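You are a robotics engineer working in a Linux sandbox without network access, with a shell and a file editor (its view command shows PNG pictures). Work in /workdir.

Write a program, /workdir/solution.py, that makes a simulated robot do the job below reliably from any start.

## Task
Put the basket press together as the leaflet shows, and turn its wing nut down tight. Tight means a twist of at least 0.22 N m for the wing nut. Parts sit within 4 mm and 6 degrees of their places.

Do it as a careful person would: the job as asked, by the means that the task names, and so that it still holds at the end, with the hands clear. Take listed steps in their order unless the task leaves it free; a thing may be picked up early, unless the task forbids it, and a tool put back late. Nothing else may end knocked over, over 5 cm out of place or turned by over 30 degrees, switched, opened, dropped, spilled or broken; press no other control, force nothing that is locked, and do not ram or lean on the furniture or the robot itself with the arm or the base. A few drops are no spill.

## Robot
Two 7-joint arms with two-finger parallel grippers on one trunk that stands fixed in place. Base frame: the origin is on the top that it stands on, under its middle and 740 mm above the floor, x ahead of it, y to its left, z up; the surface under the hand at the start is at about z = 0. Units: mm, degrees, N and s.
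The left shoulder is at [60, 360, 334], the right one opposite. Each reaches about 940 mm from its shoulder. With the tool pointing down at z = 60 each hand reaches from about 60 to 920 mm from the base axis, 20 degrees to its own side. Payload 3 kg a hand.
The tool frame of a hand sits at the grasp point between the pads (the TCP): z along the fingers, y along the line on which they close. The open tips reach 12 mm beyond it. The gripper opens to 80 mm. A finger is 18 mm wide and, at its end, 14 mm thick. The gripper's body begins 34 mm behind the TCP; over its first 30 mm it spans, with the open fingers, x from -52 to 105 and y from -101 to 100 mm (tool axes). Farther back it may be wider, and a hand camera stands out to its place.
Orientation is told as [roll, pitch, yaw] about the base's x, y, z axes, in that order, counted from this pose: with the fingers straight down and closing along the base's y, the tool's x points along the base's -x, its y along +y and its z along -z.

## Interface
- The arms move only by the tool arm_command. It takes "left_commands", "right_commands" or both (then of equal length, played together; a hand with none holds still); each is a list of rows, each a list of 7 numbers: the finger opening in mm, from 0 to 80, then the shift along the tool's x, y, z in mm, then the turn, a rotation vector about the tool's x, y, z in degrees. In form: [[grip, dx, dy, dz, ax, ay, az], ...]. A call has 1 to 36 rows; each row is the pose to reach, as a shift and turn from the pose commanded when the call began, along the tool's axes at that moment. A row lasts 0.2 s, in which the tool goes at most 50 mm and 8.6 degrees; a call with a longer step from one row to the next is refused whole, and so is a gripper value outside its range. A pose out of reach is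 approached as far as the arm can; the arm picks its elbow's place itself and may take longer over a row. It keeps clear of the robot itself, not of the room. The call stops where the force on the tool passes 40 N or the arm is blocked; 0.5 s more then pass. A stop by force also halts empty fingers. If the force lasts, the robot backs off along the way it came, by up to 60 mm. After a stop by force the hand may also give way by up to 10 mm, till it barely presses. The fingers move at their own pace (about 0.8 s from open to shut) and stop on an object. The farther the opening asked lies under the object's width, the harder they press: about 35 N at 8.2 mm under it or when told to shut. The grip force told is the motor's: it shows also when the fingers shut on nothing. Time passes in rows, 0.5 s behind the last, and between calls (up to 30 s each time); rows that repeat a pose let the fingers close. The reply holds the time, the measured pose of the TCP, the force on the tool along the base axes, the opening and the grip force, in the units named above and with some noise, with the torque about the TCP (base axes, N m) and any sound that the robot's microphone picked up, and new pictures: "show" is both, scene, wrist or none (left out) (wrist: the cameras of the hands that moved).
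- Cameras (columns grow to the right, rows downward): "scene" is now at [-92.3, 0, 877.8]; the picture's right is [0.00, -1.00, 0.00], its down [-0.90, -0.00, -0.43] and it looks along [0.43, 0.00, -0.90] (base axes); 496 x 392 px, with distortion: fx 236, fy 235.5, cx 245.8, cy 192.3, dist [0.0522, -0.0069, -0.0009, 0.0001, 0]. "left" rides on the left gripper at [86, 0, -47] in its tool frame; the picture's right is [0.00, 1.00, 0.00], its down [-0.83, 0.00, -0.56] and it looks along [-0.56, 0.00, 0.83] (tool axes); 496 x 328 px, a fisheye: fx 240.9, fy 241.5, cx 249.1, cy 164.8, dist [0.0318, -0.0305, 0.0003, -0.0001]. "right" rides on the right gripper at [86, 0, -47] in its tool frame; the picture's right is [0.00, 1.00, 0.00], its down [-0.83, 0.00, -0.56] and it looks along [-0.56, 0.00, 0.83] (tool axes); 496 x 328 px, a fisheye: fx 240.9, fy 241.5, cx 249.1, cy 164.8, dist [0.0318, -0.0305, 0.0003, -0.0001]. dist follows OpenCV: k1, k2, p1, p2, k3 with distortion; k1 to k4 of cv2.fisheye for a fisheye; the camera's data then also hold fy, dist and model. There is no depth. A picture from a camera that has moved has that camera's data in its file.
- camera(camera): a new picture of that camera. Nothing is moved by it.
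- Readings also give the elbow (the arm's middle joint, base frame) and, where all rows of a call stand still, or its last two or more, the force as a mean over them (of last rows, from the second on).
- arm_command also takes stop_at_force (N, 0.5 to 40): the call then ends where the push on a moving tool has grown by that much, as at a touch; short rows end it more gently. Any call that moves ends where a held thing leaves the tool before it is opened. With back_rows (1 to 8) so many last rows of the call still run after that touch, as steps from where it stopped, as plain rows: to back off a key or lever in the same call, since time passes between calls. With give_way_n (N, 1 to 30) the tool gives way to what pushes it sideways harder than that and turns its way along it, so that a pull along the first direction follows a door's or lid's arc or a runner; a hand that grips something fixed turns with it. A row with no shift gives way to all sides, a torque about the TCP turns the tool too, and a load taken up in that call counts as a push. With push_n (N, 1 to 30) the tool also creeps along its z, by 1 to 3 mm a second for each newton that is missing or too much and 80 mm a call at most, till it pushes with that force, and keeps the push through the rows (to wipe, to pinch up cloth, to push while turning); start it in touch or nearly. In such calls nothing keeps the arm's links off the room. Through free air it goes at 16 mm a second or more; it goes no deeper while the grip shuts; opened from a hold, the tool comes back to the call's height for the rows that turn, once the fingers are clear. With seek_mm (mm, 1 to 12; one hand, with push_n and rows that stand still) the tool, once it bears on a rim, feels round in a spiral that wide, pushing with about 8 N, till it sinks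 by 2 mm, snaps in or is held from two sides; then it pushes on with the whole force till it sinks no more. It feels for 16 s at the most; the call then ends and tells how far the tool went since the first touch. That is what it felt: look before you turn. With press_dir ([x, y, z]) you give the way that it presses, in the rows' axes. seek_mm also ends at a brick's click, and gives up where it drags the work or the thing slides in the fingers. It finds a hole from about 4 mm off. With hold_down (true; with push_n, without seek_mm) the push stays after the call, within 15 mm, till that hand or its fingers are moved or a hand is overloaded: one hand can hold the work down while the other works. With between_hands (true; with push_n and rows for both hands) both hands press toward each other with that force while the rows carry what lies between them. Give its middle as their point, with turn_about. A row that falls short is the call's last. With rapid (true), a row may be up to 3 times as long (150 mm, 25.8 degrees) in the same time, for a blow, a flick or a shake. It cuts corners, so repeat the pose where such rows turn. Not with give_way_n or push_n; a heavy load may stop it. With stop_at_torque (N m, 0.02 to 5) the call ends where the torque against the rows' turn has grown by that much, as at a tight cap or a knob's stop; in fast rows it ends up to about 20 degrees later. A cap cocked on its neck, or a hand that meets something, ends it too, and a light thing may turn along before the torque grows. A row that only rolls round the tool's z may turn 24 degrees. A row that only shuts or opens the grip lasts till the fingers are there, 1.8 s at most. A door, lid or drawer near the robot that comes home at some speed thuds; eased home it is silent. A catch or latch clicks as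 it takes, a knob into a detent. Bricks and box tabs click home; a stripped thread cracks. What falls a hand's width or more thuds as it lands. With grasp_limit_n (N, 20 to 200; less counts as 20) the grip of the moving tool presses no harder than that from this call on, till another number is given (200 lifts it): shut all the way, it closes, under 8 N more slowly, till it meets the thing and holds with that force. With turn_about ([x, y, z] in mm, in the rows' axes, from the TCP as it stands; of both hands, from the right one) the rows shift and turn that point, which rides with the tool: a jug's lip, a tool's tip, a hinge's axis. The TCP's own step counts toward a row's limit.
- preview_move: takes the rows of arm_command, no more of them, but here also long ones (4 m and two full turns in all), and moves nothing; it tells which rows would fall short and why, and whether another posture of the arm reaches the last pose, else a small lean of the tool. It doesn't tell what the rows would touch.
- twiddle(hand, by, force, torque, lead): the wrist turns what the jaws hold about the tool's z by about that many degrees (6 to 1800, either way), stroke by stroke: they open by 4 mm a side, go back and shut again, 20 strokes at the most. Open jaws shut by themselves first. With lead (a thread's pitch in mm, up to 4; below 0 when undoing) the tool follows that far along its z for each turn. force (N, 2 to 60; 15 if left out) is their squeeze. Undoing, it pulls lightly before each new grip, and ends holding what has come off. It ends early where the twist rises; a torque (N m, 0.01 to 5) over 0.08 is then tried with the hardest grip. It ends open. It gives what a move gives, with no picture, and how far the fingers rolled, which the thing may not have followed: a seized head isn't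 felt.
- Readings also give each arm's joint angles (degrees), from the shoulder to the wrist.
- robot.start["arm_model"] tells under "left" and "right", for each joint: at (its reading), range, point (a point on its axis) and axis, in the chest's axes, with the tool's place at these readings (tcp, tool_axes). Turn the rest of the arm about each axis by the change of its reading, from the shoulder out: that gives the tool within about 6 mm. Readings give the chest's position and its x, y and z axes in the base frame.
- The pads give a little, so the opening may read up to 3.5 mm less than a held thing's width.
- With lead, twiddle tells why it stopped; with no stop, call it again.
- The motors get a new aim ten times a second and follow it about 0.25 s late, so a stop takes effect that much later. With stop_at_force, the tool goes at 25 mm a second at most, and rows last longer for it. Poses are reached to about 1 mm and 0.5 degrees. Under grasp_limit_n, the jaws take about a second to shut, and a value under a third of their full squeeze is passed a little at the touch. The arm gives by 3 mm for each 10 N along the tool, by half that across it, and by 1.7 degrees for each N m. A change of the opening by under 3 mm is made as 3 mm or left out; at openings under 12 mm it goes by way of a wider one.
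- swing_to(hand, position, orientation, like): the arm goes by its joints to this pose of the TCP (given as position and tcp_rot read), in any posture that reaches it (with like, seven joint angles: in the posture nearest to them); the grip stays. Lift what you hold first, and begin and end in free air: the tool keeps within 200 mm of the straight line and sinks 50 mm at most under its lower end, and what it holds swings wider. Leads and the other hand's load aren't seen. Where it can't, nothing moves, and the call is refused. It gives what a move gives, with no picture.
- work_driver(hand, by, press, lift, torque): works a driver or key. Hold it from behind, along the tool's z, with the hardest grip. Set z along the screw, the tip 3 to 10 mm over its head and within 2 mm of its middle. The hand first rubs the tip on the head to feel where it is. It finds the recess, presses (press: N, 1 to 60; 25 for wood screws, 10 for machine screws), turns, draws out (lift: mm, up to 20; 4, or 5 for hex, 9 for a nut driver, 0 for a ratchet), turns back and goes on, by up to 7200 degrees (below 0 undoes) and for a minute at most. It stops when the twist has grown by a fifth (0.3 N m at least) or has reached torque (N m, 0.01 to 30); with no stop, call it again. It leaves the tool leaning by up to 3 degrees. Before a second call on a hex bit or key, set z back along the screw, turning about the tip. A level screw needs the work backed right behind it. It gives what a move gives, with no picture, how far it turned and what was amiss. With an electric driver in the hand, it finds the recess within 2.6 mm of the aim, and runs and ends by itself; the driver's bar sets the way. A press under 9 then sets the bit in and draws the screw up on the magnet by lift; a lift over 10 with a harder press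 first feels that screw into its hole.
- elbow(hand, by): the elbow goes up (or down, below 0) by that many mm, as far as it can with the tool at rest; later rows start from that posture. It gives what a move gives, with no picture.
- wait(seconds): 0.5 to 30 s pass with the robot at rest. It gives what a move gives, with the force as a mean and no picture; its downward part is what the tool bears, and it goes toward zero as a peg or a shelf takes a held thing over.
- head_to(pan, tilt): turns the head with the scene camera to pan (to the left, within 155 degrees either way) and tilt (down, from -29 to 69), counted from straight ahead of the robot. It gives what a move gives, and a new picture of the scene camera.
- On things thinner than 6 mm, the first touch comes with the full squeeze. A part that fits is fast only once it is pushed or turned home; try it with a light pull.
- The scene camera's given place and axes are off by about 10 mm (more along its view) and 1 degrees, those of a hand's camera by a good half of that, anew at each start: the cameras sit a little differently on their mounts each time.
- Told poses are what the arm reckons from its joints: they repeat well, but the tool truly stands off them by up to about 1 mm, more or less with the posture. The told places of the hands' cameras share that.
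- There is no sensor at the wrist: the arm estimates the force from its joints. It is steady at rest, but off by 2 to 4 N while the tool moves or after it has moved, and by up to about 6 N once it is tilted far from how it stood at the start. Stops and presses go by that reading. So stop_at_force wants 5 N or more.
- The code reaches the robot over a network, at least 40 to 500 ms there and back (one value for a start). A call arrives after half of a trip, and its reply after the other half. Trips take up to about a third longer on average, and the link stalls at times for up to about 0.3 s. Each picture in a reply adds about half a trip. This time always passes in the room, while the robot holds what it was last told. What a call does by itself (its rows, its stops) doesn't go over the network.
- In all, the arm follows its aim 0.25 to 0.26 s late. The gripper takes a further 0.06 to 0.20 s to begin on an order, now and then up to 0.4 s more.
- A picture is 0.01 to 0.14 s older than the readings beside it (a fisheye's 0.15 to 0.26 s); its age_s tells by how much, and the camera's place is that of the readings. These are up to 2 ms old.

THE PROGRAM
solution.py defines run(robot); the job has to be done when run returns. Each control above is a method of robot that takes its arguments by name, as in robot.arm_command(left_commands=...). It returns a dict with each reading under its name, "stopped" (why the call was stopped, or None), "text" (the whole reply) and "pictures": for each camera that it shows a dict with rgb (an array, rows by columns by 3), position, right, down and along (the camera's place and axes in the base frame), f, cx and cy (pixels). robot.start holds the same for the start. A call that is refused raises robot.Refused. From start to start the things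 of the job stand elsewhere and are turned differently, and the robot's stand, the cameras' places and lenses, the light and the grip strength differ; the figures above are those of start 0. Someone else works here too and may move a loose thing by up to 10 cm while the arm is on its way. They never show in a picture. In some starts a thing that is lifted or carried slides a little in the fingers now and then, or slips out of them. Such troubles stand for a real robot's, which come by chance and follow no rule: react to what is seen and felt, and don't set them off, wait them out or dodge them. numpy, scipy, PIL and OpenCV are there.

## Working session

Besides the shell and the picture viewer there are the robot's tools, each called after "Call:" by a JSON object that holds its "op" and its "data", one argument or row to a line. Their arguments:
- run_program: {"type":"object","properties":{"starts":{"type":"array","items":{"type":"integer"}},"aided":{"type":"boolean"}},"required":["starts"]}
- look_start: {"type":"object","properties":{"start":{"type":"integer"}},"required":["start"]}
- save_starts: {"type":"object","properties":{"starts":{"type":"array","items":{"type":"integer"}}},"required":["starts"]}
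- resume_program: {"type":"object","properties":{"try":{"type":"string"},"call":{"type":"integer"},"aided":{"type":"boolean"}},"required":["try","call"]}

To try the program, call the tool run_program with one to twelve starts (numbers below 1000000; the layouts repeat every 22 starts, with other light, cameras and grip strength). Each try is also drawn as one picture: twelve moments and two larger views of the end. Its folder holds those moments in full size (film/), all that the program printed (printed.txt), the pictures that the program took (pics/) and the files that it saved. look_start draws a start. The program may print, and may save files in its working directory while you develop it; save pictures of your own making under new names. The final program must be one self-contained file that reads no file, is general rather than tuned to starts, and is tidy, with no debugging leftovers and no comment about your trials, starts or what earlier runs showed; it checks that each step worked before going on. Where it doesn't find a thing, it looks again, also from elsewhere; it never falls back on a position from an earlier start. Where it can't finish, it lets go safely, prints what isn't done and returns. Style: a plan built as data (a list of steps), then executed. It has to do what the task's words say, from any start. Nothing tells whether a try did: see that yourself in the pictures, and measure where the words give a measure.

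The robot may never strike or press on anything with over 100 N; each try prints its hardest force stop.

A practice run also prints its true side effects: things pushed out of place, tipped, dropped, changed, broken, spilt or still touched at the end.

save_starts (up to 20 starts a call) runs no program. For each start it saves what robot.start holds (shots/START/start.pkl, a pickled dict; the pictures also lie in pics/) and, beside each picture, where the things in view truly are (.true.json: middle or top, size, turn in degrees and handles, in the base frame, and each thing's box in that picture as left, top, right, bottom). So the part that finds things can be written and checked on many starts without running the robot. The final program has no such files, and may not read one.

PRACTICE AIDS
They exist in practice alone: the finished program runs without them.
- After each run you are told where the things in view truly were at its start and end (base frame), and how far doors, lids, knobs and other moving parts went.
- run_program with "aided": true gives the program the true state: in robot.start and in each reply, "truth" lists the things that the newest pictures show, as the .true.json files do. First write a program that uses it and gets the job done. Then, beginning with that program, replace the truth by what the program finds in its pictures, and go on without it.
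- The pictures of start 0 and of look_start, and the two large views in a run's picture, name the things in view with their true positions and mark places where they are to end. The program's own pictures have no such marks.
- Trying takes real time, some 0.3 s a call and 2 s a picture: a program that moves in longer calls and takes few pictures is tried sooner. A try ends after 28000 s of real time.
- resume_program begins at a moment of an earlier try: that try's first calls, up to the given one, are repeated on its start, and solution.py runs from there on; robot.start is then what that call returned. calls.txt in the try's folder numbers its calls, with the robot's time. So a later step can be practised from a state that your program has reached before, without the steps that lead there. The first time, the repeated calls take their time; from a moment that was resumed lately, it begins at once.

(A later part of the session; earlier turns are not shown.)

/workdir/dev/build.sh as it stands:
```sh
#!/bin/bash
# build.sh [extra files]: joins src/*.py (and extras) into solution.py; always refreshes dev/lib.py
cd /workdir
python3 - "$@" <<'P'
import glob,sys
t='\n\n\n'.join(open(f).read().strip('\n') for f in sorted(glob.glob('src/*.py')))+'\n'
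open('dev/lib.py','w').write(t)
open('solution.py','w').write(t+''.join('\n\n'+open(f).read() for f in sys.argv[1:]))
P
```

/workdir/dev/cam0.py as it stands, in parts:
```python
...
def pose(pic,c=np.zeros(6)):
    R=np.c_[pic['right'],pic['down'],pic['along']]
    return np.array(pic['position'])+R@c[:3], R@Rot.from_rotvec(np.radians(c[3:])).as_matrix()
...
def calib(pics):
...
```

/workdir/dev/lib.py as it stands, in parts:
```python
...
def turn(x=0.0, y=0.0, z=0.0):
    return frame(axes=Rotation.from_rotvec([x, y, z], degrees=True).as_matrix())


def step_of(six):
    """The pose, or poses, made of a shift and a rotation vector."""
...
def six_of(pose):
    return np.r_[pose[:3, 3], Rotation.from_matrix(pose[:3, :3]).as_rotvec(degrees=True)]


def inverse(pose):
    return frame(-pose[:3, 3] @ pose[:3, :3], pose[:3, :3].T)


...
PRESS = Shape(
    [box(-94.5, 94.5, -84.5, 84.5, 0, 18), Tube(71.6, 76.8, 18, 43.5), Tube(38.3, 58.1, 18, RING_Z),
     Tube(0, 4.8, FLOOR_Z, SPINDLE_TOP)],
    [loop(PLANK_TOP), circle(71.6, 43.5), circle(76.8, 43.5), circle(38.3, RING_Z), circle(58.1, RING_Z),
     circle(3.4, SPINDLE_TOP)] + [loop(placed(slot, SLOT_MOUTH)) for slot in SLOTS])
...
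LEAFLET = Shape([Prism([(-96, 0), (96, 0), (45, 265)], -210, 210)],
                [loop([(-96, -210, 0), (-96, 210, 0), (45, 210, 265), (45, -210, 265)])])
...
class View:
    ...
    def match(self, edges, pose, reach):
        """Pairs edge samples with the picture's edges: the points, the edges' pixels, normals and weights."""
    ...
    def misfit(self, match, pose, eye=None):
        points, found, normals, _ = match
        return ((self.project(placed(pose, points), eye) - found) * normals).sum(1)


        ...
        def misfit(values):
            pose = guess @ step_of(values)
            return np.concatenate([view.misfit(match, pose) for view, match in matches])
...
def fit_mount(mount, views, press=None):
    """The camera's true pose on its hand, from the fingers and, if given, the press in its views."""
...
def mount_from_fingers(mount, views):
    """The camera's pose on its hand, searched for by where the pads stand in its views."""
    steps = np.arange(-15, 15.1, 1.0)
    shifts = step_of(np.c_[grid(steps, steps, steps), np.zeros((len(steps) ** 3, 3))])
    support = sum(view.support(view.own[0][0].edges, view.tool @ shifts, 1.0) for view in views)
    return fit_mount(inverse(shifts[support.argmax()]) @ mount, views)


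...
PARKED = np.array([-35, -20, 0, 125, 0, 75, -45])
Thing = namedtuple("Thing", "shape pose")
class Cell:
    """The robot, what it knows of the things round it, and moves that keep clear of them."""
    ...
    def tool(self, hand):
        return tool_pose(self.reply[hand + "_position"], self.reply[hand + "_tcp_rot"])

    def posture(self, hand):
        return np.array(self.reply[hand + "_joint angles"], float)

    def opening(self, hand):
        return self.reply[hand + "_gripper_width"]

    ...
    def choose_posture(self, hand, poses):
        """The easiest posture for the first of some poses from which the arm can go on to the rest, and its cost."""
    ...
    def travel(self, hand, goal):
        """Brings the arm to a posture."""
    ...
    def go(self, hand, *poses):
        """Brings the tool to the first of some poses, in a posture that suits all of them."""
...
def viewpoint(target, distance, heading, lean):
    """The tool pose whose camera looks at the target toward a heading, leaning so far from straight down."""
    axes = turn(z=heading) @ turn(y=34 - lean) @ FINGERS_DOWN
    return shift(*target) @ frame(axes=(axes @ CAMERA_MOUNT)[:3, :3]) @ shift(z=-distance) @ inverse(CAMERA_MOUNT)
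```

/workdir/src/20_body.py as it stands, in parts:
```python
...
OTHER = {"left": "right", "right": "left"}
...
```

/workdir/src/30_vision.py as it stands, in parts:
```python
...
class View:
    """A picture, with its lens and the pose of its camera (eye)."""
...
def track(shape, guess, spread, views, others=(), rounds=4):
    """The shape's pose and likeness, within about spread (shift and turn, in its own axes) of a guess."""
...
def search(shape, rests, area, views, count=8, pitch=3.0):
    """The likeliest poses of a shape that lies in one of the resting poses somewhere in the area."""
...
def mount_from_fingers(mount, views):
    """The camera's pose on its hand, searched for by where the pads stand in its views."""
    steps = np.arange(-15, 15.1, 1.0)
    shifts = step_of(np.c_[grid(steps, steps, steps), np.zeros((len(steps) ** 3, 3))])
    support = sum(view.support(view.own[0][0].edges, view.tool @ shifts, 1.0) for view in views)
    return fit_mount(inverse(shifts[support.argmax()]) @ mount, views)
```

```bash
cd /workdir; sed -i 's/steps = np.arange(-15, 15.1, 1.0)/steps = np.arange(-18, 18.1, 1.2)/' src/30_vision.py
cat > dev/x_survey.py <<'E'
import pickle
def run(robot):
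    c=Cell(robot); data=[]
    v=View(robot.start['pictures']['scene'])
    for name,sh,rests,area,sp in (('press',PRESS,[turn(z=a) for a in range(0,180,10)],(120,480,-240,160),[5,5,.1,.1,.1,4]),('leaflet',LEAFLET,[turn(z=a) for a in range(-9,10,3)],(480,720,-240,160),[8,8,.1,.1,.1,2])):
        c.things[name]=Thing(sh,max([track(sh,p,sp,[v]) for p in search(sh,rests,area,[v],3,4.)],key=lambda r:r[1])[0])
    P=c.things['press'].pose[:3,3]+(0,0,60)
    def see(h,tag,*a):
        T=viewpoint(*a)
        try:
            q,cost=c.choose_posture(h,[T]); c.go(h,T)
        except Trouble as e:
            print('TROUBLE',h,tag,a,e); return
        r=robot.camera(camera=h)
        print(h,tag,c.reply['clock'],q.round(),(c.posture(h)-q).round(1),round(cost,1),six_of(inverse(T)@c.tool(h)).round(1))
        data.append(dict(h=h,tag=tag,pic=r['pictures'][h],w=c.opening(h),told=c.told_mount[h],truth=r['truth']))
    for h,s in (('left',-1),('right',1)):
        for hd,lean,d in ((0,10,230),(60*s,35,200),(120*s,15,230),(-20*s,-15,220)): see(h,'press',P,d,hd,lean)
        if h=='left':
            for t,hd,lean in (((350,170,50),0,10),((350,330,50),0,-15),((370,280,50),-90,15)): see(h,'rack',t,260,hd,lean)
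        else:
            for t,lean in (((250,-230,10),-10),((430,-250,10),10),((440,-460,10),5),((250,-460,10),-15)): see(h,'parts',t,300,0,lean)
    c.travel('right',PARKED)
    pickle.dump(dict(data=data,start=robot.start),open('survey.pkl','wb'))
E
dev/build.sh dev/x_survey.py
```

```text
(no output)
```

Call:
{"op": "run_program", "data": {
  "starts": [0],
  "aided": true
}}

```text
start 0: the program ran to its end; ended at 75 s after 51 calls; force stops 0; side effects: none; picture: runs/007_start0/film.png
truly, at the start (base frame, mm): basket press middle [281.0, -10.0, 77.0], turned 134.0 degrees; oak stave middle [380.0, 367.0, 53.0], turned -90.0 degrees; oak stave middle [380.0, 309.0, 53.0], turned -90.0 degrees; oak stave middle [380.0, 251.0, 53.0], turned -90.0 degrees; oak stave middle [380.0, 193.0, 53.0], turned -90.0 degrees; oak stave middle [260.0, 367.0, 53.0], turned -90.0 degrees; oak stave middle [260.0, 309.0, 53.0], turned -90.0 degrees; oak stave middle [260.0, 251.0, 53.0], turned -90.0 degrees; oak stave middle [260.0, 193.0, 53.0], turned -90.0 degrees; pressing plate middle [185.0, -229.0, 25.0], turned 25.0 degrees; steel hoop middle [347.0, -240.0, 17.0], turned 12.0 degrees; pressing block middle [414.0, -415.0, 45.0], turned 100.0 degrees; brass collar middle [335.0, -427.0, 11.0], turned -177.0 degrees; wing nut middle [181.0, -391.0, 24.0], turned -78.0 degrees; press leaflet middle [562.0, -18.0, 133.0], turned -89.0 degrees; fittings board middle [289.0, -295.0, 5.0], turned -94.0 degrees
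truly, at the end (base frame, mm): basket press middle [281.0, -10.0, 77.0], turned 134.0 degrees; oak stave middle [380.0, 367.0, 53.0], turned -90.0 degrees; oak stave middle [380.0, 309.0, 53.0], turned -90.0 degrees; oak stave middle [380.0, 251.0, 53.0], turned -90.0 degrees; oak stave middle [380.0, 193.0, 53.0], turned -90.0 degrees; oak stave middle [260.0, 367.0, 53.0], turned -90.0 degrees; oak stave middle [260.0, 309.0, 53.0], turned -90.0 degrees; oak stave middle [260.0, 251.0, 53.0], turned -90.0 degrees; oak stave middle [260.0, 193.0, 53.0], turned -90.0 degrees; pressing plate middle [185.0, -229.0, 25.0], turned 25.0 degrees; steel hoop middle [347.0, -240.0, 17.0], turned 12.0 degrees; pressing block middle [414.0, -415.0, 45.0], turned 100.0 degrees; brass collar middle [335.0, -427.0, 11.0], turned -177.0 degrees; wing nut middle [181.0, -391.0, 24.0], turned -78.0 degrees; gilt-rimmed glass middle [262.0, -585.0, 51.0], turned -90.0 degrees; gilt-rimmed glass middle [262.0, -705.0, 51.0], turned -90.0 degrees
left press 10.0 [ 48.  -2.   3. 139.  21.  60.  37.] [-0.8  0.1  0.7 -0.1  0.2  0.2 -0.2] 0.8 [-0.   0.  -0.6  0.   0.2  0. ]
left press 14.1 [ 45. -12.  16. 159.   6.  32.  -5.] [ 0.3  0.1 -0.4 -0.1  0.   0.1 -0.1] 0.7 [ 0.2  0.1  0.4  0.1  0.1 -0. ]
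left press 17.9 [ 41.  -6.  24. 144. -16.  54. -44.] [ 0.6  0.1 -0.5 -0.1 -0.2  0.2  0.1] 0.6 [-0.3 -0.3 -0.2  0.1  0.1  0.1]
left press 23.8 [ 19.  13.  15. 131.  37.  73.  32.] [ 0.2 -0.  -0.3 -0.1 -0.   0.1 -0.1] 0.8 [-0.2  0.2 -0.6 -0.1  0.   0.1]
left rack 27.4 [ 18. -11.   9. 146.  13.  68.  19.] [-2.  -0.1  1.9  0.1  0.6  0.  -0.5] 0.4 [-0.2  0.4  0.3  0.3 -0.  -0. ]
left rack 31.0 [  2.  13.   2. 123.   2.  93.   2.] [ 2.1 -0.  -2.3 -0.1  0.3  0.  -0.3] 0.4 [ 0.   0.5 -0.4 -0.   0.  -0.1]
left rack 36.0 [ 14. -28.   9. 163. -17.  53. -58.] [ 0.6 -0.2 -0.8  0.2 -0.2 -0.1 -0.1] 0.4 [ 0.3 -0.6 -0.3 -0.1 -0.2  0.2]
right press 42.5 [ 15.  -1.  36. 138.  22.  60.  37.] [-2.5 -0.1  2.6 -0.  -0.2  0.1  0.2] 0.9 [ 0.5  0.2  0.1  0.3 -0.2  0. ]
right press 47.6 [ 42. -11.  20. 158.   7.  32.  -5.] [-0.9  0.1  0.9 -0.2  0.4  0.3 -0.4] 0.7 [-0.   0.   0.4 -0.1  0.3  0. ]
right press 51.5 [ 51.  -5.  15. 142. -17.  55. -42.] [-8.2 -0.3  8.4  0.   0.5 -0.2 -0.4] 0.6 [-0.   0.1 -0.2  0.2  0.2 -0. ]
right press 57.3 [ 24.  13.  11. 130.  38.  74.  32.] [ 2.3 -0.  -2.4 -0.1  0.6  0.5 -0.1] 0.9 [ 0.2  0.3 -0.2 -0.1  0.2  0.3]
right parts 61.0 [ 17.  -5.   1. 144.  12.  84.  12.] [ 0.7 -0.1 -0.8 -0.  -0.  -0.   0.2] 0.4 [ 0.1 -0.2 -0.6 -0.1 -0.1  0.2]
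right parts 64.3 [  4.  -4.  10. 138.   7.  70.  10.] [ 0.9  0.1 -1.1 -0.1 -0.   0.1  0.1] 0.3 [-0.2 -0.2 -0.4 -0.2  0.1  0.2]
right parts 68.7 [  9.   3. -20. 129.  -5.  76. -10.] [-2.4 -0.1  2.5  0.1 -0.2 -0.   0.2] 0.3 [ 0.1  0.9  0.   0.1 -0.  -0.1]
right parts 72.4 [-20.   1.   7. 139. -10.  88.  -8.] [ 25.2  -0.  -25.    0.1   0.4  -0.1  -0.5] 0.3 [ 0.2  0.9  0.4  0.   0.1 -0.2]
```

```bash
cd /workdir; sed -i "/print(h,tag,c.reply/d" dev/x_survey.py; dev/build.sh dev/x_survey.py
```

```text
(no output)
```

Call:
{"op": "run_program", "data": {
  "starts": [1,2,3,7,9,14,15,16,17,18],
  "aided": true
}}

```text
start 1: the program ran to its end; ended at 52 s after 48 calls; force stops 0; side effects: none; picture: runs/008_start1/film.png
truly, at the start (base frame, mm): basket press middle [255.0, -76.0, 77.0], turned -174.0 degrees; oak stave middle [435.0, 266.0, 53.0], turned -91.0 degrees; oak stave middle [434.0, 208.0, 53.0], turned -91.0 degrees; oak stave middle [433.0, 150.0, 53.0], turned -91.0 degrees; oak stave middle [432.0, 92.0, 53.0], turned -91.0 degrees; oak stave middle [315.0, 268.0, 53.0], turned -91.0 degrees; oak stave middle [314.0, 210.0, 53.0], turned -91.0 degrees; oak stave middle [313.0, 152.0, 53.0], turned -91.0 degrees; oak stave middle [312.0, 94.0, 53.0], turned -91.0 degrees; pressing plate middle [237.0, -346.0, 25.0], turned 92.0 degrees; steel hoop middle [402.0, -289.0, 16.0], turned 78.0 degrees; pressing block middle [534.0, -457.0, 18.0], turned 96.0 degrees; brass collar middle [311.0, -426.0, 15.0], turned 57.0 degrees; wing nut middle [194.0, -449.0, 24.0], turned -126.0 degrees; press leaflet middle [606.0, -118.0, 133.0], turned -89.0 degrees; fittings board middle [335.0, -419.0, 5.0], turned -87.0 degrees
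truly, at the end (base frame, mm): basket press middle [255.0, -76.0, 77.0], turned -174.0 degrees; oak stave middle [435.0, 266.0, 53.0], turned -91.0 degrees; oak stave middle [434.0, 208.0, 53.0], turned -91.0 degrees; oak stave middle [433.0, 150.0, 53.0], turned -91.0 degrees; oak stave middle [432.0, 92.0, 53.0], turned -91.0 degrees; oak stave middle [315.0, 268.0, 53.0], turned -91.0 degrees; oak stave middle [314.0, 210.0, 53.0], turned -91.0 degrees; oak stave middle [313.0, 152.0, 53.0], turned -91.0 degrees; oak stave middle [312.0, 94.0, 53.0], turned -91.0 degrees; pressing plate middle [237.0, -346.0, 25.0], turned 92.0 degrees; steel hoop middle [402.0, -289.0, 16.0], turned 78.0 degrees; pressing block middle [534.0, -457.0, 18.0], turned 96.0 degrees; brass collar middle [311.0, -426.0, 15.0], turned 57.0 degrees; wing nut middle [194.0, -449.0, 24.0], turned -126.0 degrees; gilt-rimmed glass middle [312.0, -685.0, 51.0], turned -90.0 degrees; gilt-rimmed glass middle [312.0, -805.0, 51.0], turned -90.0 degrees

start 2: the program ran to its end; ended at 59 s after 47 calls; force stops 0; side effects: none; picture: runs/008_start2/film.png
truly, at the start (base frame, mm): basket press middle [231.0, 47.0, 77.0], turned -151.0 degrees; oak stave middle [429.0, 435.0, 53.0], turned -89.0 degrees; oak stave middle [431.0, 377.0, 53.0], turned -89.0 degrees; oak stave middle [432.0, 319.0, 53.0], turned -89.0 degrees; oak stave middle [434.0, 261.0, 53.0], turned -89.0 degrees; oak stave middle [309.0, 432.0, 53.0], turned -89.0 degrees; oak stave middle [311.0, 374.0, 53.0], turned -89.0 degrees; oak stave middle [312.0, 316.0, 53.0], turned -89.0 degrees; oak stave middle [314.0, 258.0, 53.0], turned -89.0 degrees; pressing plate middle [177.0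, -156.0, 21.0], turned 67.0 degrees; steel hoop middle [366.0, -188.0, 17.0], turned -180.0 degrees; pressing block middle [531.0, -244.0, 18.0], turned -90.0 degrees; brass collar middle [357.0, -378.0, 12.0], turned 179.0 degrees; wing nut middle [244.0, -365.0, 24.0], turned 96.0 degrees; stave board middle [342.0, 346.0, 12.0], turned -89.0 degrees; press leaflet middle [606.0, 55.0, 133.0], turned -90.0 degrees
truly, at the end (base frame, mm): basket press middle [231.0, 47.0, 77.0], turned -151.0 degrees; oak stave middle [429.0, 435.0, 53.0], turned -89.0 degrees; oak stave middle [431.0, 377.0, 53.0], turned -89.0 degrees; oak stave middle [432.0, 319.0, 53.0], turned -89.0 degrees; oak stave middle [434.0, 261.0, 53.0], turned -89.0 degrees; oak stave middle [309.0, 432.0, 53.0], turned -89.0 degrees; oak stave middle [311.0, 374.0, 53.0], turned -89.0 degrees; oak stave middle [312.0, 316.0, 53.0], turned -89.0 degrees; oak stave middle [314.0, 258.0, 53.0], turned -89.0 degrees; pressing plate middle [177.0, -156.0, 21.0], turned 67.0 degrees; steel hoop middle [366.0, -188.0, 17.0], turned -180.0 degrees; pressing block middle [531.0, -244.0, 18.0], turned -90.0 degrees; brass collar middle [357.0, -378.0, 12.0], turned 179.0 degrees; wing nut middle [244.0, -365.0, 24.0], turned 96.0 degrees; gilt-rimmed glass middle [312.0, -655.0, 51.0], turned -90.0 degrees; gilt-rimmed glass middle [312.0, -535.0, 51.0], turned -90.0 degrees

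start 3: the program ran to its end; ended at 56 s after 48 calls; force stops 0; side effects: none; picture: runs/008_start3/film.png
truly, at the start (base frame, mm): basket press middle [262.0, -131.0, 77.0], turned -94.0 degrees; oak stave middle [432.0, 283.0, 53.0], turned -92.0 degrees; oak stave middle [431.0, 225.0, 53.0], turned -92.0 degrees; oak stave middle [429.0, 167.0, 53.0], turned -92.0 degrees; oak stave middle [428.0, 109.0, 53.0], turned -92.0 degrees; oak stave middle [312.0, 286.0, 53.0], turned -92.0 degrees; oak stave middle [311.0, 228.0, 53.0], turned -92.0 degrees; oak stave middle [309.0, 170.0, 53.0], turned -92.0 degrees; oak stave middle [308.0, 113.0, 53.0], turned -92.0 degrees; pressing plate middle [240.0, -397.0, 25.0], turned -17.0 degrees; steel hoop middle [400.0, -329.0, 17.0], turned 68.0 degrees; pressing block middle [455.0, -499.0, 45.0], turned 148.0 degrees; brass collar middle [389.0, -449.0, 15.0], turned 74.0 degrees; wing nut middle [167.0, -496.0, 14.0], turned 129.0 degrees; press leaflet middle [606.0, -112.0, 133.0], turned -90.0 degrees; fittings board middle [340.0, -400.0, 5.0], turned -90.0 degrees
truly, at the end (base frame, mm): basket press middle [262.0, -131.0, 77.0], turned -94.0 degrees; oak stave middle [432.0, 283.0, 53.0], turned -92.0 degrees; oak stave middle [431.0, 225.0, 53.0], turned -92.0 degrees; oak stave middle [429.0, 167.0, 53.0], turned -92.0 degrees; oak stave middle [428.0, 109.0, 53.0], turned -92.0 degrees; oak stave middle [312.0, 286.0, 53.0], turned -92.0 degrees; oak stave middle [311.0, 228.0, 53.0], turned -92.0 degrees; oak stave middle [309.0, 170.0, 53.0], turned -92.0 degrees; oak stave middle [308.0, 113.0, 53.0], turned -92.0 degrees; pressing plate middle [240.0, -397.0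, 25.0], turned -17.0 degrees; steel hoop middle [400.0, -329.0, 17.0], turned 68.0 degrees; pressing block middle [455.0, -499.0, 45.0], turned 148.0 degrees; brass collar middle [389.0, -449.0, 15.0], turned 74.0 degrees; wing nut middle [167.0, -496.0, 14.0], turned 129.0 degrees; gilt-rimmed glass middle [312.0, -685.0, 51.0], turned -90.0 degrees; gilt-rimmed glass middle [312.0, -805.0, 51.0], turned -90.0 degrees

start 7: the program ran to its end; ended at 72 s after 48 calls; force stops 0; side effects: none; picture: runs/008_start7/film.png
truly, at the start (base frame, mm): basket press middle [317.0, -92.0, 77.0], turned -160.0 degrees; oak stave middle [429.0, 259.0, 53.0], turned -90.0 degrees; oak stave middle [429.0, 201.0, 53.0], turned -90.0 degrees; oak stave middle [429.0, 143.0, 53.0], turned -90.0 degrees; oak stave middle [429.0, 85.0, 53.0], turned -90.0 degrees; oak stave middle [309.0, 259.0, 53.0], turned -90.0 degrees; oak stave middle [309.0, 201.0, 53.0], turned -90.0 degrees; oak stave middle [309.0, 143.0, 53.0], turned -90.0 degrees; oak stave middle [309.0, 85.0, 53.0], turned -90.0 degrees; pressing plate middle [239.0, -305.0, 25.0], turned 87.0 degrees; steel hoop middle [411.0, -385.0, 17.0], turned 122.0 degrees; pressing block middle [516.0, -554.0, 19.0], turned 38.0 degrees; brass collar middle [361.0, -512.0, 15.0], turned 21.0 degrees; wing nut middle [181.0, -435.0, 18.0], turned -154.0 degrees; fittings board middle [340.0, -400.0, 5.0], turned -90.0 degrees; press leaflet middle [607.0, -113.0, 133.0], turned -91.0 degrees
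truly, at the end (base frame, mm): basket press middle [317.0, -92.0, 77.0], turned -160.0 degrees; oak stave middle [429.0, 259.0, 53.0], turned -90.0 degrees; oak stave middle [429.0, 201.0, 53.0], turned -90.0 degrees; oak stave middle [429.0, 143.0, 53.0], turned -90.0 degrees; oak stave middle [429.0, 85.0, 53.0], turned -90.0 degrees; oak stave middle [309.0, 259.0, 53.0], turned -90.0 degrees; oak stave middle [309.0, 201.0, 53.0], turned -90.0 degrees; oak stave middle [309.0, 143.0, 53.0], turned -90.0 degrees; oak stave middle [309.0, 85.0, 53.0], turned -90.0 degrees; pressing plate middle [239.0, -305.0, 25.0], turned 87.0 degrees; steel hoop middle [411.0, -385.0, 17.0], turned 122.0 degrees; pressing block middle [516.0, -554.0, 19.0], turned 38.0 degrees; brass collar middle [361.0, -512.0, 15.0], turned 21.0 degrees; wing nut middle [181.0, -435.0, 18.0], turned -154.0 degrees; gilt-rimmed glass middle [312.0, -685.0, 51.0], turned -90.0 degrees; gilt-rimmed glass middle [312.0, -805.0, 51.0], turned -90.0 degrees

start 9: the program ran to its end; ended at 55 s after 51 calls; force stops 0; side effects: none; picture: runs/008_start9/film.png
truly, at the start (base frame, mm): basket press middle [310.0, 3.0, 77.0], turned 172.0 degrees; oak stave middle [430.0, 367.0, 53.0], turned -90.0 degrees; oak stave middle [430.0, 309.0, 53.0], turned -90.0 degrees; oak stave middle [430.0, 251.0, 53.0], turned -90.0 degrees; oak stave middle [430.0, 193.0, 53.0], turned -90.0 degrees; oak stave middle [310.0, 367.0, 53.0], turned -90.0 degrees; oak stave middle [310.0, 309.0, 53.0], turned -90.0 degrees; oak stave middle [310.0, 251.0, 53.0], turned -90.0 degrees; oak stave middle [310.0, 193.0, 53.0], turned -90.0 degrees; pressing plate middle [160.0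, -191.0, 20.0], turned -138.0 degrees; steel hoop middle [394.0, -203.0, 17.0], turned -144.0 degrees; pressing block middle [417.0, -464.0, 18.0], turned 0.0 degrees; brass collar middle [359.0, -369.0, 15.0], turned -87.0 degrees; wing nut middle [177.0, -328.0, 14.0], turned -120.0 degrees; press leaflet middle [614.0, -22.0, 133.0], turned -90.0 degrees; stave board middle [340.0, 280.0, 12.0], turned -90.0 degrees
truly, at the end (base frame, mm): basket press middle [310.0, 3.0, 77.0], turned 172.0 degrees; oak stave middle [430.0, 367.0, 53.0], turned -90.0 degrees; oak stave middle [430.0, 309.0, 53.0], turned -90.0 degrees; oak stave middle [430.0, 251.0, 53.0], turned -90.0 degrees; oak stave middle [430.0, 193.0, 53.0], turned -90.0 degrees; oak stave middle [310.0, 367.0, 53.0], turned -90.0 degrees; oak stave middle [310.0, 309.0, 53.0], turned -90.0 degrees; oak stave middle [310.0, 251.0, 53.0], turned -90.0 degrees; oak stave middle [310.0, 193.0, 53.0], turned -90.0 degrees; pressing plate middle [160.0, -191.0, 20.0], turned -138.0 degrees; steel hoop middle [394.0, -203.0, 17.0], turned -144.0 degrees; pressing block middle [417.0, -464.0, 18.0], turned 0.0 degrees; brass collar middle [359.0, -369.0, 15.0], turned -87.0 degrees; wing nut middle [177.0, -328.0, 14.0], turned -120.0 degrees; gilt-rimmed glass middle [312.0, -585.0, 51.0], turned -90.0 degrees; gilt-rimmed glass middle [312.0, -705.0, 51.0], turned -90.0 degrees

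start 14: the program ran to its end; ended at 65 s after 48 calls; force stops 0; side effects: none; picture: runs/008_start14/film.png
truly, at the start (base frame, mm): basket press middle [261.0, -2.0, 77.0], turned -15.0 degrees; oak stave middle [440.0, 378.0, 53.0], turned -94.0 degrees; oak stave middle [436.0, 320.0, 53.0], turned -94.0 degrees; oak stave middle [432.0, 262.0, 53.0], turned -94.0 degrees; oak stave middle [427.0, 204.0, 53.0], turned -94.0 degrees; oak stave middle [321.0, 387.0, 53.0], turned -94.0 degrees; oak stave middle [316.0, 329.0, 53.0], turned -94.0 degrees; oak stave middle [312.0, 271.0, 53.0], turned -94.0 degrees; oak stave middle [308.0, 213.0, 53.0], turned -94.0 degrees; pressing plate middle [201.0, -253.0, 25.0], turned 134.0 degrees; steel hoop middle [369.0, -233.0, 17.0], turned 4.0 degrees; pressing block middle [453.0, -452.0, 19.0], turned -171.0 degrees; brass collar middle [486.0, -348.0, 15.0], turned 115.0 degrees; wing nut middle [172.0, -363.0, 12.0], turned 111.0 degrees; press leaflet middle [610.0, -10.0, 133.0], turned -90.0 degrees; stave board middle [344.0, 298.0, 12.0], turned -94.0 degrees
truly, at the end (base frame, mm): basket press middle [261.0, -2.0, 77.0], turned -15.0 degrees; oak stave middle [440.0, 378.0, 53.0], turned -94.0 degrees; oak stave middle [436.0, 320.0, 53.0], turned -94.0 degrees; oak stave middle [432.0, 262.0, 53.0], turned -94.0 degrees; oak stave middle [427.0, 204.0, 53.0], turned -94.0 degrees; oak stave middle [321.0, 387.0, 53.0], turned -94.0 degrees; oak stave middle [316.0, 329.0, 53.0], turned -94.0 degrees; oak stave middle [312.0, 271.0, 53.0], turned -94.0 degrees; oak stave middle [308.0, 213.0, 53.0], turned -94.0 degrees; pressing plate middle [201.0, -253.0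, 25.0], turned 134.0 degrees; steel hoop middle [369.0, -233.0, 17.0], turned 4.0 degrees; pressing block middle [453.0, -452.0, 19.0], turned -171.0 degrees; brass collar middle [486.0, -348.0, 15.0], turned 115.0 degrees; wing nut middle [172.0, -363.0, 12.0], turned 111.0 degrees; gilt-rimmed glass middle [312.0, -585.0, 51.0], turned -90.0 degrees; gilt-rimmed glass middle [312.0, -705.0, 51.0], turned -90.0 degrees

start 15: the program ran to its end; ended at 60 s after 49 calls; force stops 0; side effects: none; picture: runs/008_start15/film.png
truly, at the start (base frame, mm): basket press middle [260.0, -11.0, 77.0], turned 47.0 degrees; oak stave middle [440.0, 371.0, 53.0], turned -91.0 degrees; oak stave middle [439.0, 313.0, 53.0], turned -91.0 degrees; oak stave middle [438.0, 256.0, 53.0], turned -91.0 degrees; oak stave middle [436.0, 198.0, 53.0], turned -91.0 degrees; oak stave middle [321.0, 375.0, 53.0], turned -91.0 degrees; oak stave middle [319.0, 317.0, 53.0], turned -91.0 degrees; oak stave middle [318.0, 259.0, 53.0], turned -91.0 degrees; oak stave middle [316.0, 201.0, 53.0], turned -91.0 degrees; pressing plate middle [187.0, -210.0, 24.0], turned 83.0 degrees; steel hoop middle [355.0, -271.0, 17.0], turned -82.0 degrees; pressing block middle [455.0, -384.0, 45.0], turned -123.0 degrees; brass collar middle [367.0, -425.0, 13.0], turned -134.0 degrees; wing nut middle [227.0, -353.0, 24.0], turned 125.0 degrees; press leaflet middle [609.0, 50.0, 133.0], turned -90.0 degrees; fittings board middle [340.0, -300.0, 5.0], turned -90.0 degrees
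truly, at the end (base frame, mm): basket press middle [260.0, -11.0, 77.0], turned 47.0 degrees; oak stave middle [440.0, 371.0, 53.0], turned -91.0 degrees; oak stave middle [439.0, 313.0, 53.0], turned -91.0 degrees; oak stave middle [438.0, 256.0, 53.0], turned -91.0 degrees; oak stave middle [436.0, 198.0, 53.0], turned -91.0 degrees; oak stave middle [321.0, 375.0, 53.0], turned -91.0 degrees; oak stave middle [319.0, 317.0, 53.0], turned -91.0 degrees; oak stave middle [318.0, 259.0, 53.0], turned -91.0 degrees; oak stave middle [316.0, 201.0, 53.0], turned -91.0 degrees; pressing plate middle [187.0, -210.0, 24.0], turned 83.0 degrees; steel hoop middle [355.0, -271.0, 17.0], turned -82.0 degrees; pressing block middle [455.0, -384.0, 45.0], turned -123.0 degrees; brass collar middle [367.0, -425.0, 13.0], turned -134.0 degrees; wing nut middle [227.0, -353.0, 24.0], turned 125.0 degrees; gilt-rimmed glass middle [312.0, -585.0, 51.0], turned -90.0 degrees; gilt-rimmed glass middle [312.0, -705.0, 51.0], turned -90.0 degrees

start 16: the program ran to its end; ended at 70 s after 50 calls; force stops 0; side effects: none; picture: runs/008_start16/film.png
truly, at the start (base frame, mm): basket press middle [253.0, 2.0, 77.0], turned -120.0 degrees; oak stave middle [430.0, 367.0, 53.0], turned -90.0 degrees; oak stave middle [430.0, 309.0, 53.0], turned -90.0 degrees; oak stave middle [430.0, 251.0, 53.0], turned -90.0 degrees; oak stave middle [430.0, 193.0, 53.0], turned -90.0 degrees; oak stave middle [310.0, 367.0, 53.0], turned -90.0 degrees; oak stave middle [310.0, 309.0, 53.0], turned -90.0 degrees; oak stave middle [310.0, 251.0, 53.0], turned -90.0 degrees; oak stave middle [310.0, 193.0, 53.0], turned -90.0 degrees; pressing plate middle [223.0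, -291.0, 25.0], turned 96.0 degrees; steel hoop middle [354.0, -248.0, 17.0], turned 105.0 degrees; pressing block middle [428.0, -404.0, 45.0], turned -68.0 degrees; brass collar middle [312.0, -360.0, 15.0], turned -21.0 degrees; press leaflet middle [610.0, -10.0, 133.0], turned -90.0 degrees; fittings board middle [332.0, -303.0, 5.0], turned -82.0 degrees
truly, at the end (base frame, mm): basket press middle [253.0, 2.0, 77.0], turned -120.0 degrees; oak stave middle [430.0, 367.0, 53.0], turned -90.0 degrees; oak stave middle [430.0, 309.0, 53.0], turned -90.0 degrees; oak stave middle [430.0, 251.0, 53.0], turned -90.0 degrees; oak stave middle [430.0, 193.0, 53.0], turned -90.0 degrees; oak stave middle [310.0, 367.0, 53.0], turned -90.0 degrees; oak stave middle [310.0, 309.0, 53.0], turned -90.0 degrees; oak stave middle [310.0, 251.0, 53.0], turned -90.0 degrees; oak stave middle [310.0, 193.0, 53.0], turned -90.0 degrees; pressing plate middle [223.0, -291.0, 25.0], turned 96.0 degrees; steel hoop middle [354.0, -248.0, 17.0], turned 105.0 degrees; pressing block middle [428.0, -404.0, 45.0], turned -68.0 degrees; brass collar middle [312.0, -360.0, 15.0], turned -21.0 degrees; wing nut middle [168.0, -393.0, 12.0], turned 96.0 degrees; gilt-rimmed glass middle [312.0, -585.0, 51.0], turned -90.0 degrees; gilt-rimmed glass middle [312.0, -705.0, 51.0], turned -90.0 degrees

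start 17: the program ran to its end; ended at 58 s after 49 calls; force stops 0; side effects: none; picture: runs/008_start17/film.png
truly, at the start (base frame, mm): basket press middle [302.0, -13.0, 77.0], turned 140.0 degrees; oak stave middle [439.0, 347.0, 53.0], turned -92.0 degrees; oak stave middle [436.0, 290.0, 53.0], turned -92.0 degrees; oak stave middle [434.0, 232.0, 53.0], turned -92.0 degrees; oak stave middle [432.0, 174.0, 53.0], turned -92.0 degrees; oak stave middle [319.0, 352.0, 53.0], turned -92.0 degrees; oak stave middle [317.0, 294.0, 53.0], turned -92.0 degrees; oak stave middle [314.0, 236.0, 53.0], turned -92.0 degrees; oak stave middle [312.0, 178.0, 53.0], turned -92.0 degrees; pressing plate middle [175.0, -247.0, 21.0], turned 63.0 degrees; steel hoop middle [374.0, -256.0, 17.0], turned 164.0 degrees; pressing block middle [490.0, -375.0, 45.0], turned 172.0 degrees; brass collar middle [364.0, -427.0, 11.0], turned -105.0 degrees; press leaflet middle [613.0, -33.0, 133.0], turned -91.0 degrees; stave board middle [346.0, 264.0, 12.0], turned -92.0 degrees; fittings board middle [347.0, -296.0, 5.0], turned -87.0 degrees
truly, at the end (base frame, mm): basket press middle [302.0, -13.0, 77.0], turned 140.0 degrees; oak stave middle [439.0, 347.0, 53.0], turned -92.0 degrees; oak stave middle [436.0, 290.0, 53.0], turned -92.0 degrees; oak stave middle [434.0, 232.0, 53.0], turned -92.0 degrees; oak stave middle [432.0, 174.0, 53.0], turned -92.0 degrees; oak stave middle [319.0, 352.0, 53.0], turned -92.0 degrees; oak stave middle [317.0, 294.0, 53.0], turned -92.0 degrees; oak stave middle [314.0, 236.0, 53.0], turned -92.0 degrees; oak stave middle [312.0, 178.0, 53.0], turned -92.0 degrees; pressing plate middle [175.0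, -247.0, 21.0], turned 63.0 degrees; steel hoop middle [374.0, -256.0, 17.0], turned 164.0 degrees; pressing block middle [490.0, -375.0, 45.0], turned 172.0 degrees; brass collar middle [364.0, -427.0, 11.0], turned -105.0 degrees; wing nut middle [172.0, -397.0, 14.0], turned -94.0 degrees; gilt-rimmed glass middle [312.0, -585.0, 51.0], turned -90.0 degrees; gilt-rimmed glass middle [312.0, -705.0, 51.0], turned -90.0 degrees

start 18: the program ran to its end; ended at 57 s after 48 calls; force stops 0; side effects: none; picture: runs/008_start18/film.png
truly, at the start (base frame, mm): basket press middle [310.0, -65.0, 77.0], turned -85.0 degrees; oak stave middle [383.0, 326.0, 53.0], turned -89.0 degrees; oak stave middle [384.0, 268.0, 53.0], turned -89.0 degrees; oak stave middle [385.0, 210.0, 53.0], turned -89.0 degrees; oak stave middle [386.0, 152.0, 53.0], turned -89.0 degrees; oak stave middle [263.0, 324.0, 53.0], turned -89.0 degrees; oak stave middle [264.0, 266.0, 53.0], turned -89.0 degrees; oak stave middle [265.0, 208.0, 53.0], turned -89.0 degrees; oak stave middle [266.0, 150.0, 53.0], turned -89.0 degrees; pressing plate middle [127.0, -227.0, 21.0], turned -82.0 degrees; steel hoop middle [306.0, -267.0, 17.0], turned -143.0 degrees; pressing block middle [403.0, -388.0, 45.0], turned -174.0 degrees; brass collar middle [323.0, -430.0, 15.0], turned 102.0 degrees; wing nut middle [178.0, -318.0, 24.0], turned -48.0 degrees; press leaflet middle [560.0, -60.0, 133.0], turned -90.0 degrees; fittings board middle [300.0, -347.0, 5.0], turned -89.0 degrees
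truly, at the end (base frame, mm): basket press middle [310.0, -65.0, 77.0], turned -85.0 degrees; oak stave middle [383.0, 326.0, 53.0], turned -89.0 degrees; oak stave middle [384.0, 268.0, 53.0], turned -89.0 degrees; oak stave middle [385.0, 210.0, 53.0], turned -89.0 degrees; oak stave middle [386.0, 152.0, 53.0], turned -89.0 degrees; oak stave middle [263.0, 324.0, 53.0], turned -89.0 degrees; oak stave middle [264.0, 266.0, 53.0], turned -89.0 degrees; oak stave middle [265.0, 208.0, 53.0], turned -89.0 degrees; oak stave middle [266.0, 150.0, 53.0], turned -89.0 degrees; pressing plate middle [127.0, -227.0, 21.0], turned -82.0 degrees; steel hoop middle [306.0, -267.0, 17.0], turned -143.0 degrees; pressing block middle [403.0, -388.0, 45.0], turned -174.0 degrees; brass collar middle [323.0, -430.0, 15.0], turned 102.0 degrees; wing nut middle [178.0, -318.0, 24.0], turned -48.0 degrees; gilt-rimmed glass middle [262.0, -635.0, 51.0], turned -90.0 degrees; gilt-rimmed glass middle [262.0, -755.0, 51.0], turned -90.0 degrees
```

```bash
cd /workdir; cat >> dev/util.py <<'E'
def surveys():
    for f in sorted(glob.glob('/workdir/runs/00[78]_start*/survey.pkl'),key=lambda f:int(f.split('start')[1].split('/')[0])):
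        yield int(f.split('start')[1].split('/')[0]),pickle.load(open(f,'rb'))
def calibrated(D,h):
    S=[d for d in D['data'] if d['h']==h];tm=S[0]['told']
    V=[View(d['pic'],tm,tm,d['w']) for d in S]
    m=mount_from_fingers(tm,V[:4])
    c=[t for t in D['start']['truth'] if t['name']=='basket press'][0]['centre']
    P=search(PRESS,[turn(z=a) for a in range(0,180,6)],(c[0]-40,c[0]+40,c[1]-40,c[1]+40),V[:1],1)[0]
    P,sc=track(PRESS,P,[3,3,.3,.05,.05,3],V[:4])
    m2=fit_mount(m,V[:4],P)
    for v in V: v.eye=v.tool@m2
    P,sc=track(PRESS,P,[1,1,.3,.05,.05,1],V[:4],rounds=0)
    return V,m,m2,P,sc
E
cat > /tmp/c.py <<'E'
import sys; sys.path.insert(0,'/workdir/dev')
from util import *
import cam0
R=[]
for s,D in surveys():
    for h in OTHER:
        V,m,m2,P,sc=calibrated(D,h)
        S=[d for d in D['data'] if d['h']==h]
        import io,contextlib
        with contextlib.redirect_stdout(io.StringIO()): c=cam0.calib([d['pic'] for d in S])
        ms=S[0]['told']@step_of(c)
        per=np.array([six_of(inverse(P)@track(PRESS,P,[2,2,2,.05,.05,1],[v],rounds=0)[0])[:3] for v in V[:4]])
        # finger offsets under feature calibration
        res=np.median([v.misfit(v.match(v.own[0][0].edges,v.tool,2),v.tool) for v in V],0)
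        r=[res[a:b].mean() for a,b in ((0,12),(12,20),(20,26),(26,38),(38,46),(46,52))]
        R.append(np.r_[six_of(m2@inverse(ms)),r,P[2,3]])
        print(s,h[0],R[-1],round(sc,2),abs(per).max(0))
print(np.median(R,0),np.std(R,0))
E
python3 /tmp/c.py
```

```text
0 l [-0.33 -1.61 -0.38 -0.33  0.09 -0.48 -0.16 -0.48  0.16 -0.03  0.35 -0.34 -0.78] 0.91 [0.14 0.16 0.32]
0 r [ 2.13 -0.97  0.88 -0.22 -0.79 -0.24 -0.33 -0.11  0.16  0.15  0.24 -0.34 -0.12] 0.8 [0.1  0.31 0.35]
1 l [-2.63  1.77  5.2   0.45 -0.24  0.01  0.04  0.08  0.03  0.05 -0.05  0.33 -0.51] 0.91 [0.02 0.13 0.19]
1 r [-1.12 -0.89  3.   -0.23 -0.37 -0.67 -0.18 -0.1  -0.06 -0.12  0.04 -0.41  0.17] 0.91 [0.37 0.21 0.54]
2 l [-0.18  0.17 -0.26  0.05  0.03 -0.04  0.11 -0.07  0.64 -0.    0.   -0.09 -0.13] 0.92 [0.38 0.5  0.54]
2 r [-1.6  -0.03  4.76 -0.19 -0.42 -0.31  0.01 -0.15  0.36 -0.1   0.08 -1.01 -0.62] 0.91 [0.53 0.23 0.48]
3 l [ 0.21  0.33  1.42  0.   -0.42  0.19  0.04  0.08 -0.04  0.09  0.02  0.14 -1.13] 0.9 [0.29 0.11 0.44]
3 r [ 1.24 -1.62  0.96 -0.38 -0.48 -0.59 -0.19 -0.17 -0.2  -0.14 -0.07 -0.66 -0.4 ] 0.89 [0.22 0.47 0.73]
7 l [ 3.06  0.1   1.01 -0.01 -0.91  0.1   0.09  0.05  0.16  0.06  0.02  0.12 -0.  ] 0.92 [0.3  0.14 0.38]
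7 r [-0.42 -1.24  0.59 -0.22  0.06 -0.05  0.01 -0.04 -0.07 -0.06 -0.05  0.01 -1.13] 0.92 [0.3 0.3 0.4]
9 l [ 1.05 -1.17  0.34 -0.34 -0.42 -0.2  -0.03 -0.19  0.22  0.06  0.26 -0.34 -0.42] 0.81 [0.16 0.12 0.51]
9 r [ 0.96  2.59  3.12  0.32 -0.74  0.11  0.06 -0.08  0.25  0.03  0.24 -0.33  0.27] 0.91 [0.25 0.73 0.49]
14 l [ 0.62  0.05 -0.01 -0.09 -0.28  0.1  -0.06 -0.21  0.14  0.08  0.12 -0.39 -0.55] 0.91 [0.21 0.17 0.13]
14 r [ 0.77  1.55  1.23  0.33 -0.49  0.29 -0.05  0.05  0.26  0.21  0.06  0.24 -0.77] 0.9 [0.43 0.11 0.39]
15 l [ 0.18 -1.31  1.31 -0.26 -0.28 -0.36 -0.09 -0.04  0.21  0.13  0.13 -0.06 -0.97] 0.92 [0.16 0.27 0.4 ]
15 r [-1.04 -0.31  2.48 -0.27 -0.14 -0.23  0.09  0.06 -0.11 -0.17  0.02 -0.19  0.06] 0.91 [0.38 0.29 0.68]
16 l [ 1.52 -1.2   0.52 -0.22 -0.49 -0.27  0.   -0.24  0.32  0.06  0.01 -0.35 -0.69] 0.92 [0.28 0.14 0.14]
16 r [-0.83  0.01  1.27 -0.07  0.08  0.1   0.14 -0.11  0.16 -0.18  0.13 -0.44 -0.24] 0.92 [0.83 0.33 0.81]
17 l [ 1.73 -0.59 -0.21 -0.1  -0.43 -0.03 -0.15 -0.08  0.99  0.27  0.32 -0.18 -0.63] 0.91 [0.5  0.35 0.57]
17 r [ 0.77 -1.11  1.44 -0.37 -0.36 -0.39 -0.   -0.12  0.36 -0.11  0.   -0.96 -0.56] 0.91 [0.47 0.71 0.9 ]
18 l [ 0.91 -0.74  0.55 -0.17 -0.34 -0.47 -0.04 -0.11  0.24  0.02  0.1  -0.15 -0.59] 0.91 [0.21 0.19 0.63]
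18 r [-0.94  0.34  1.93  0.03 -0.01 -0.21  0.07 -0.19  0.04 -0.18  0.   -0.3  -0.46] 0.91 [0.37 0.42 0.93]
[ 0.42 -0.45  1.12 -0.18 -0.36 -0.21 -0.   -0.1   0.16  0.03  0.05 -0.31 -0.53] [1.3  1.09 1.46 0.22 0.27 0.26 0.11 0.13 0.25 0.12 0.12 0.33 0.38]
```

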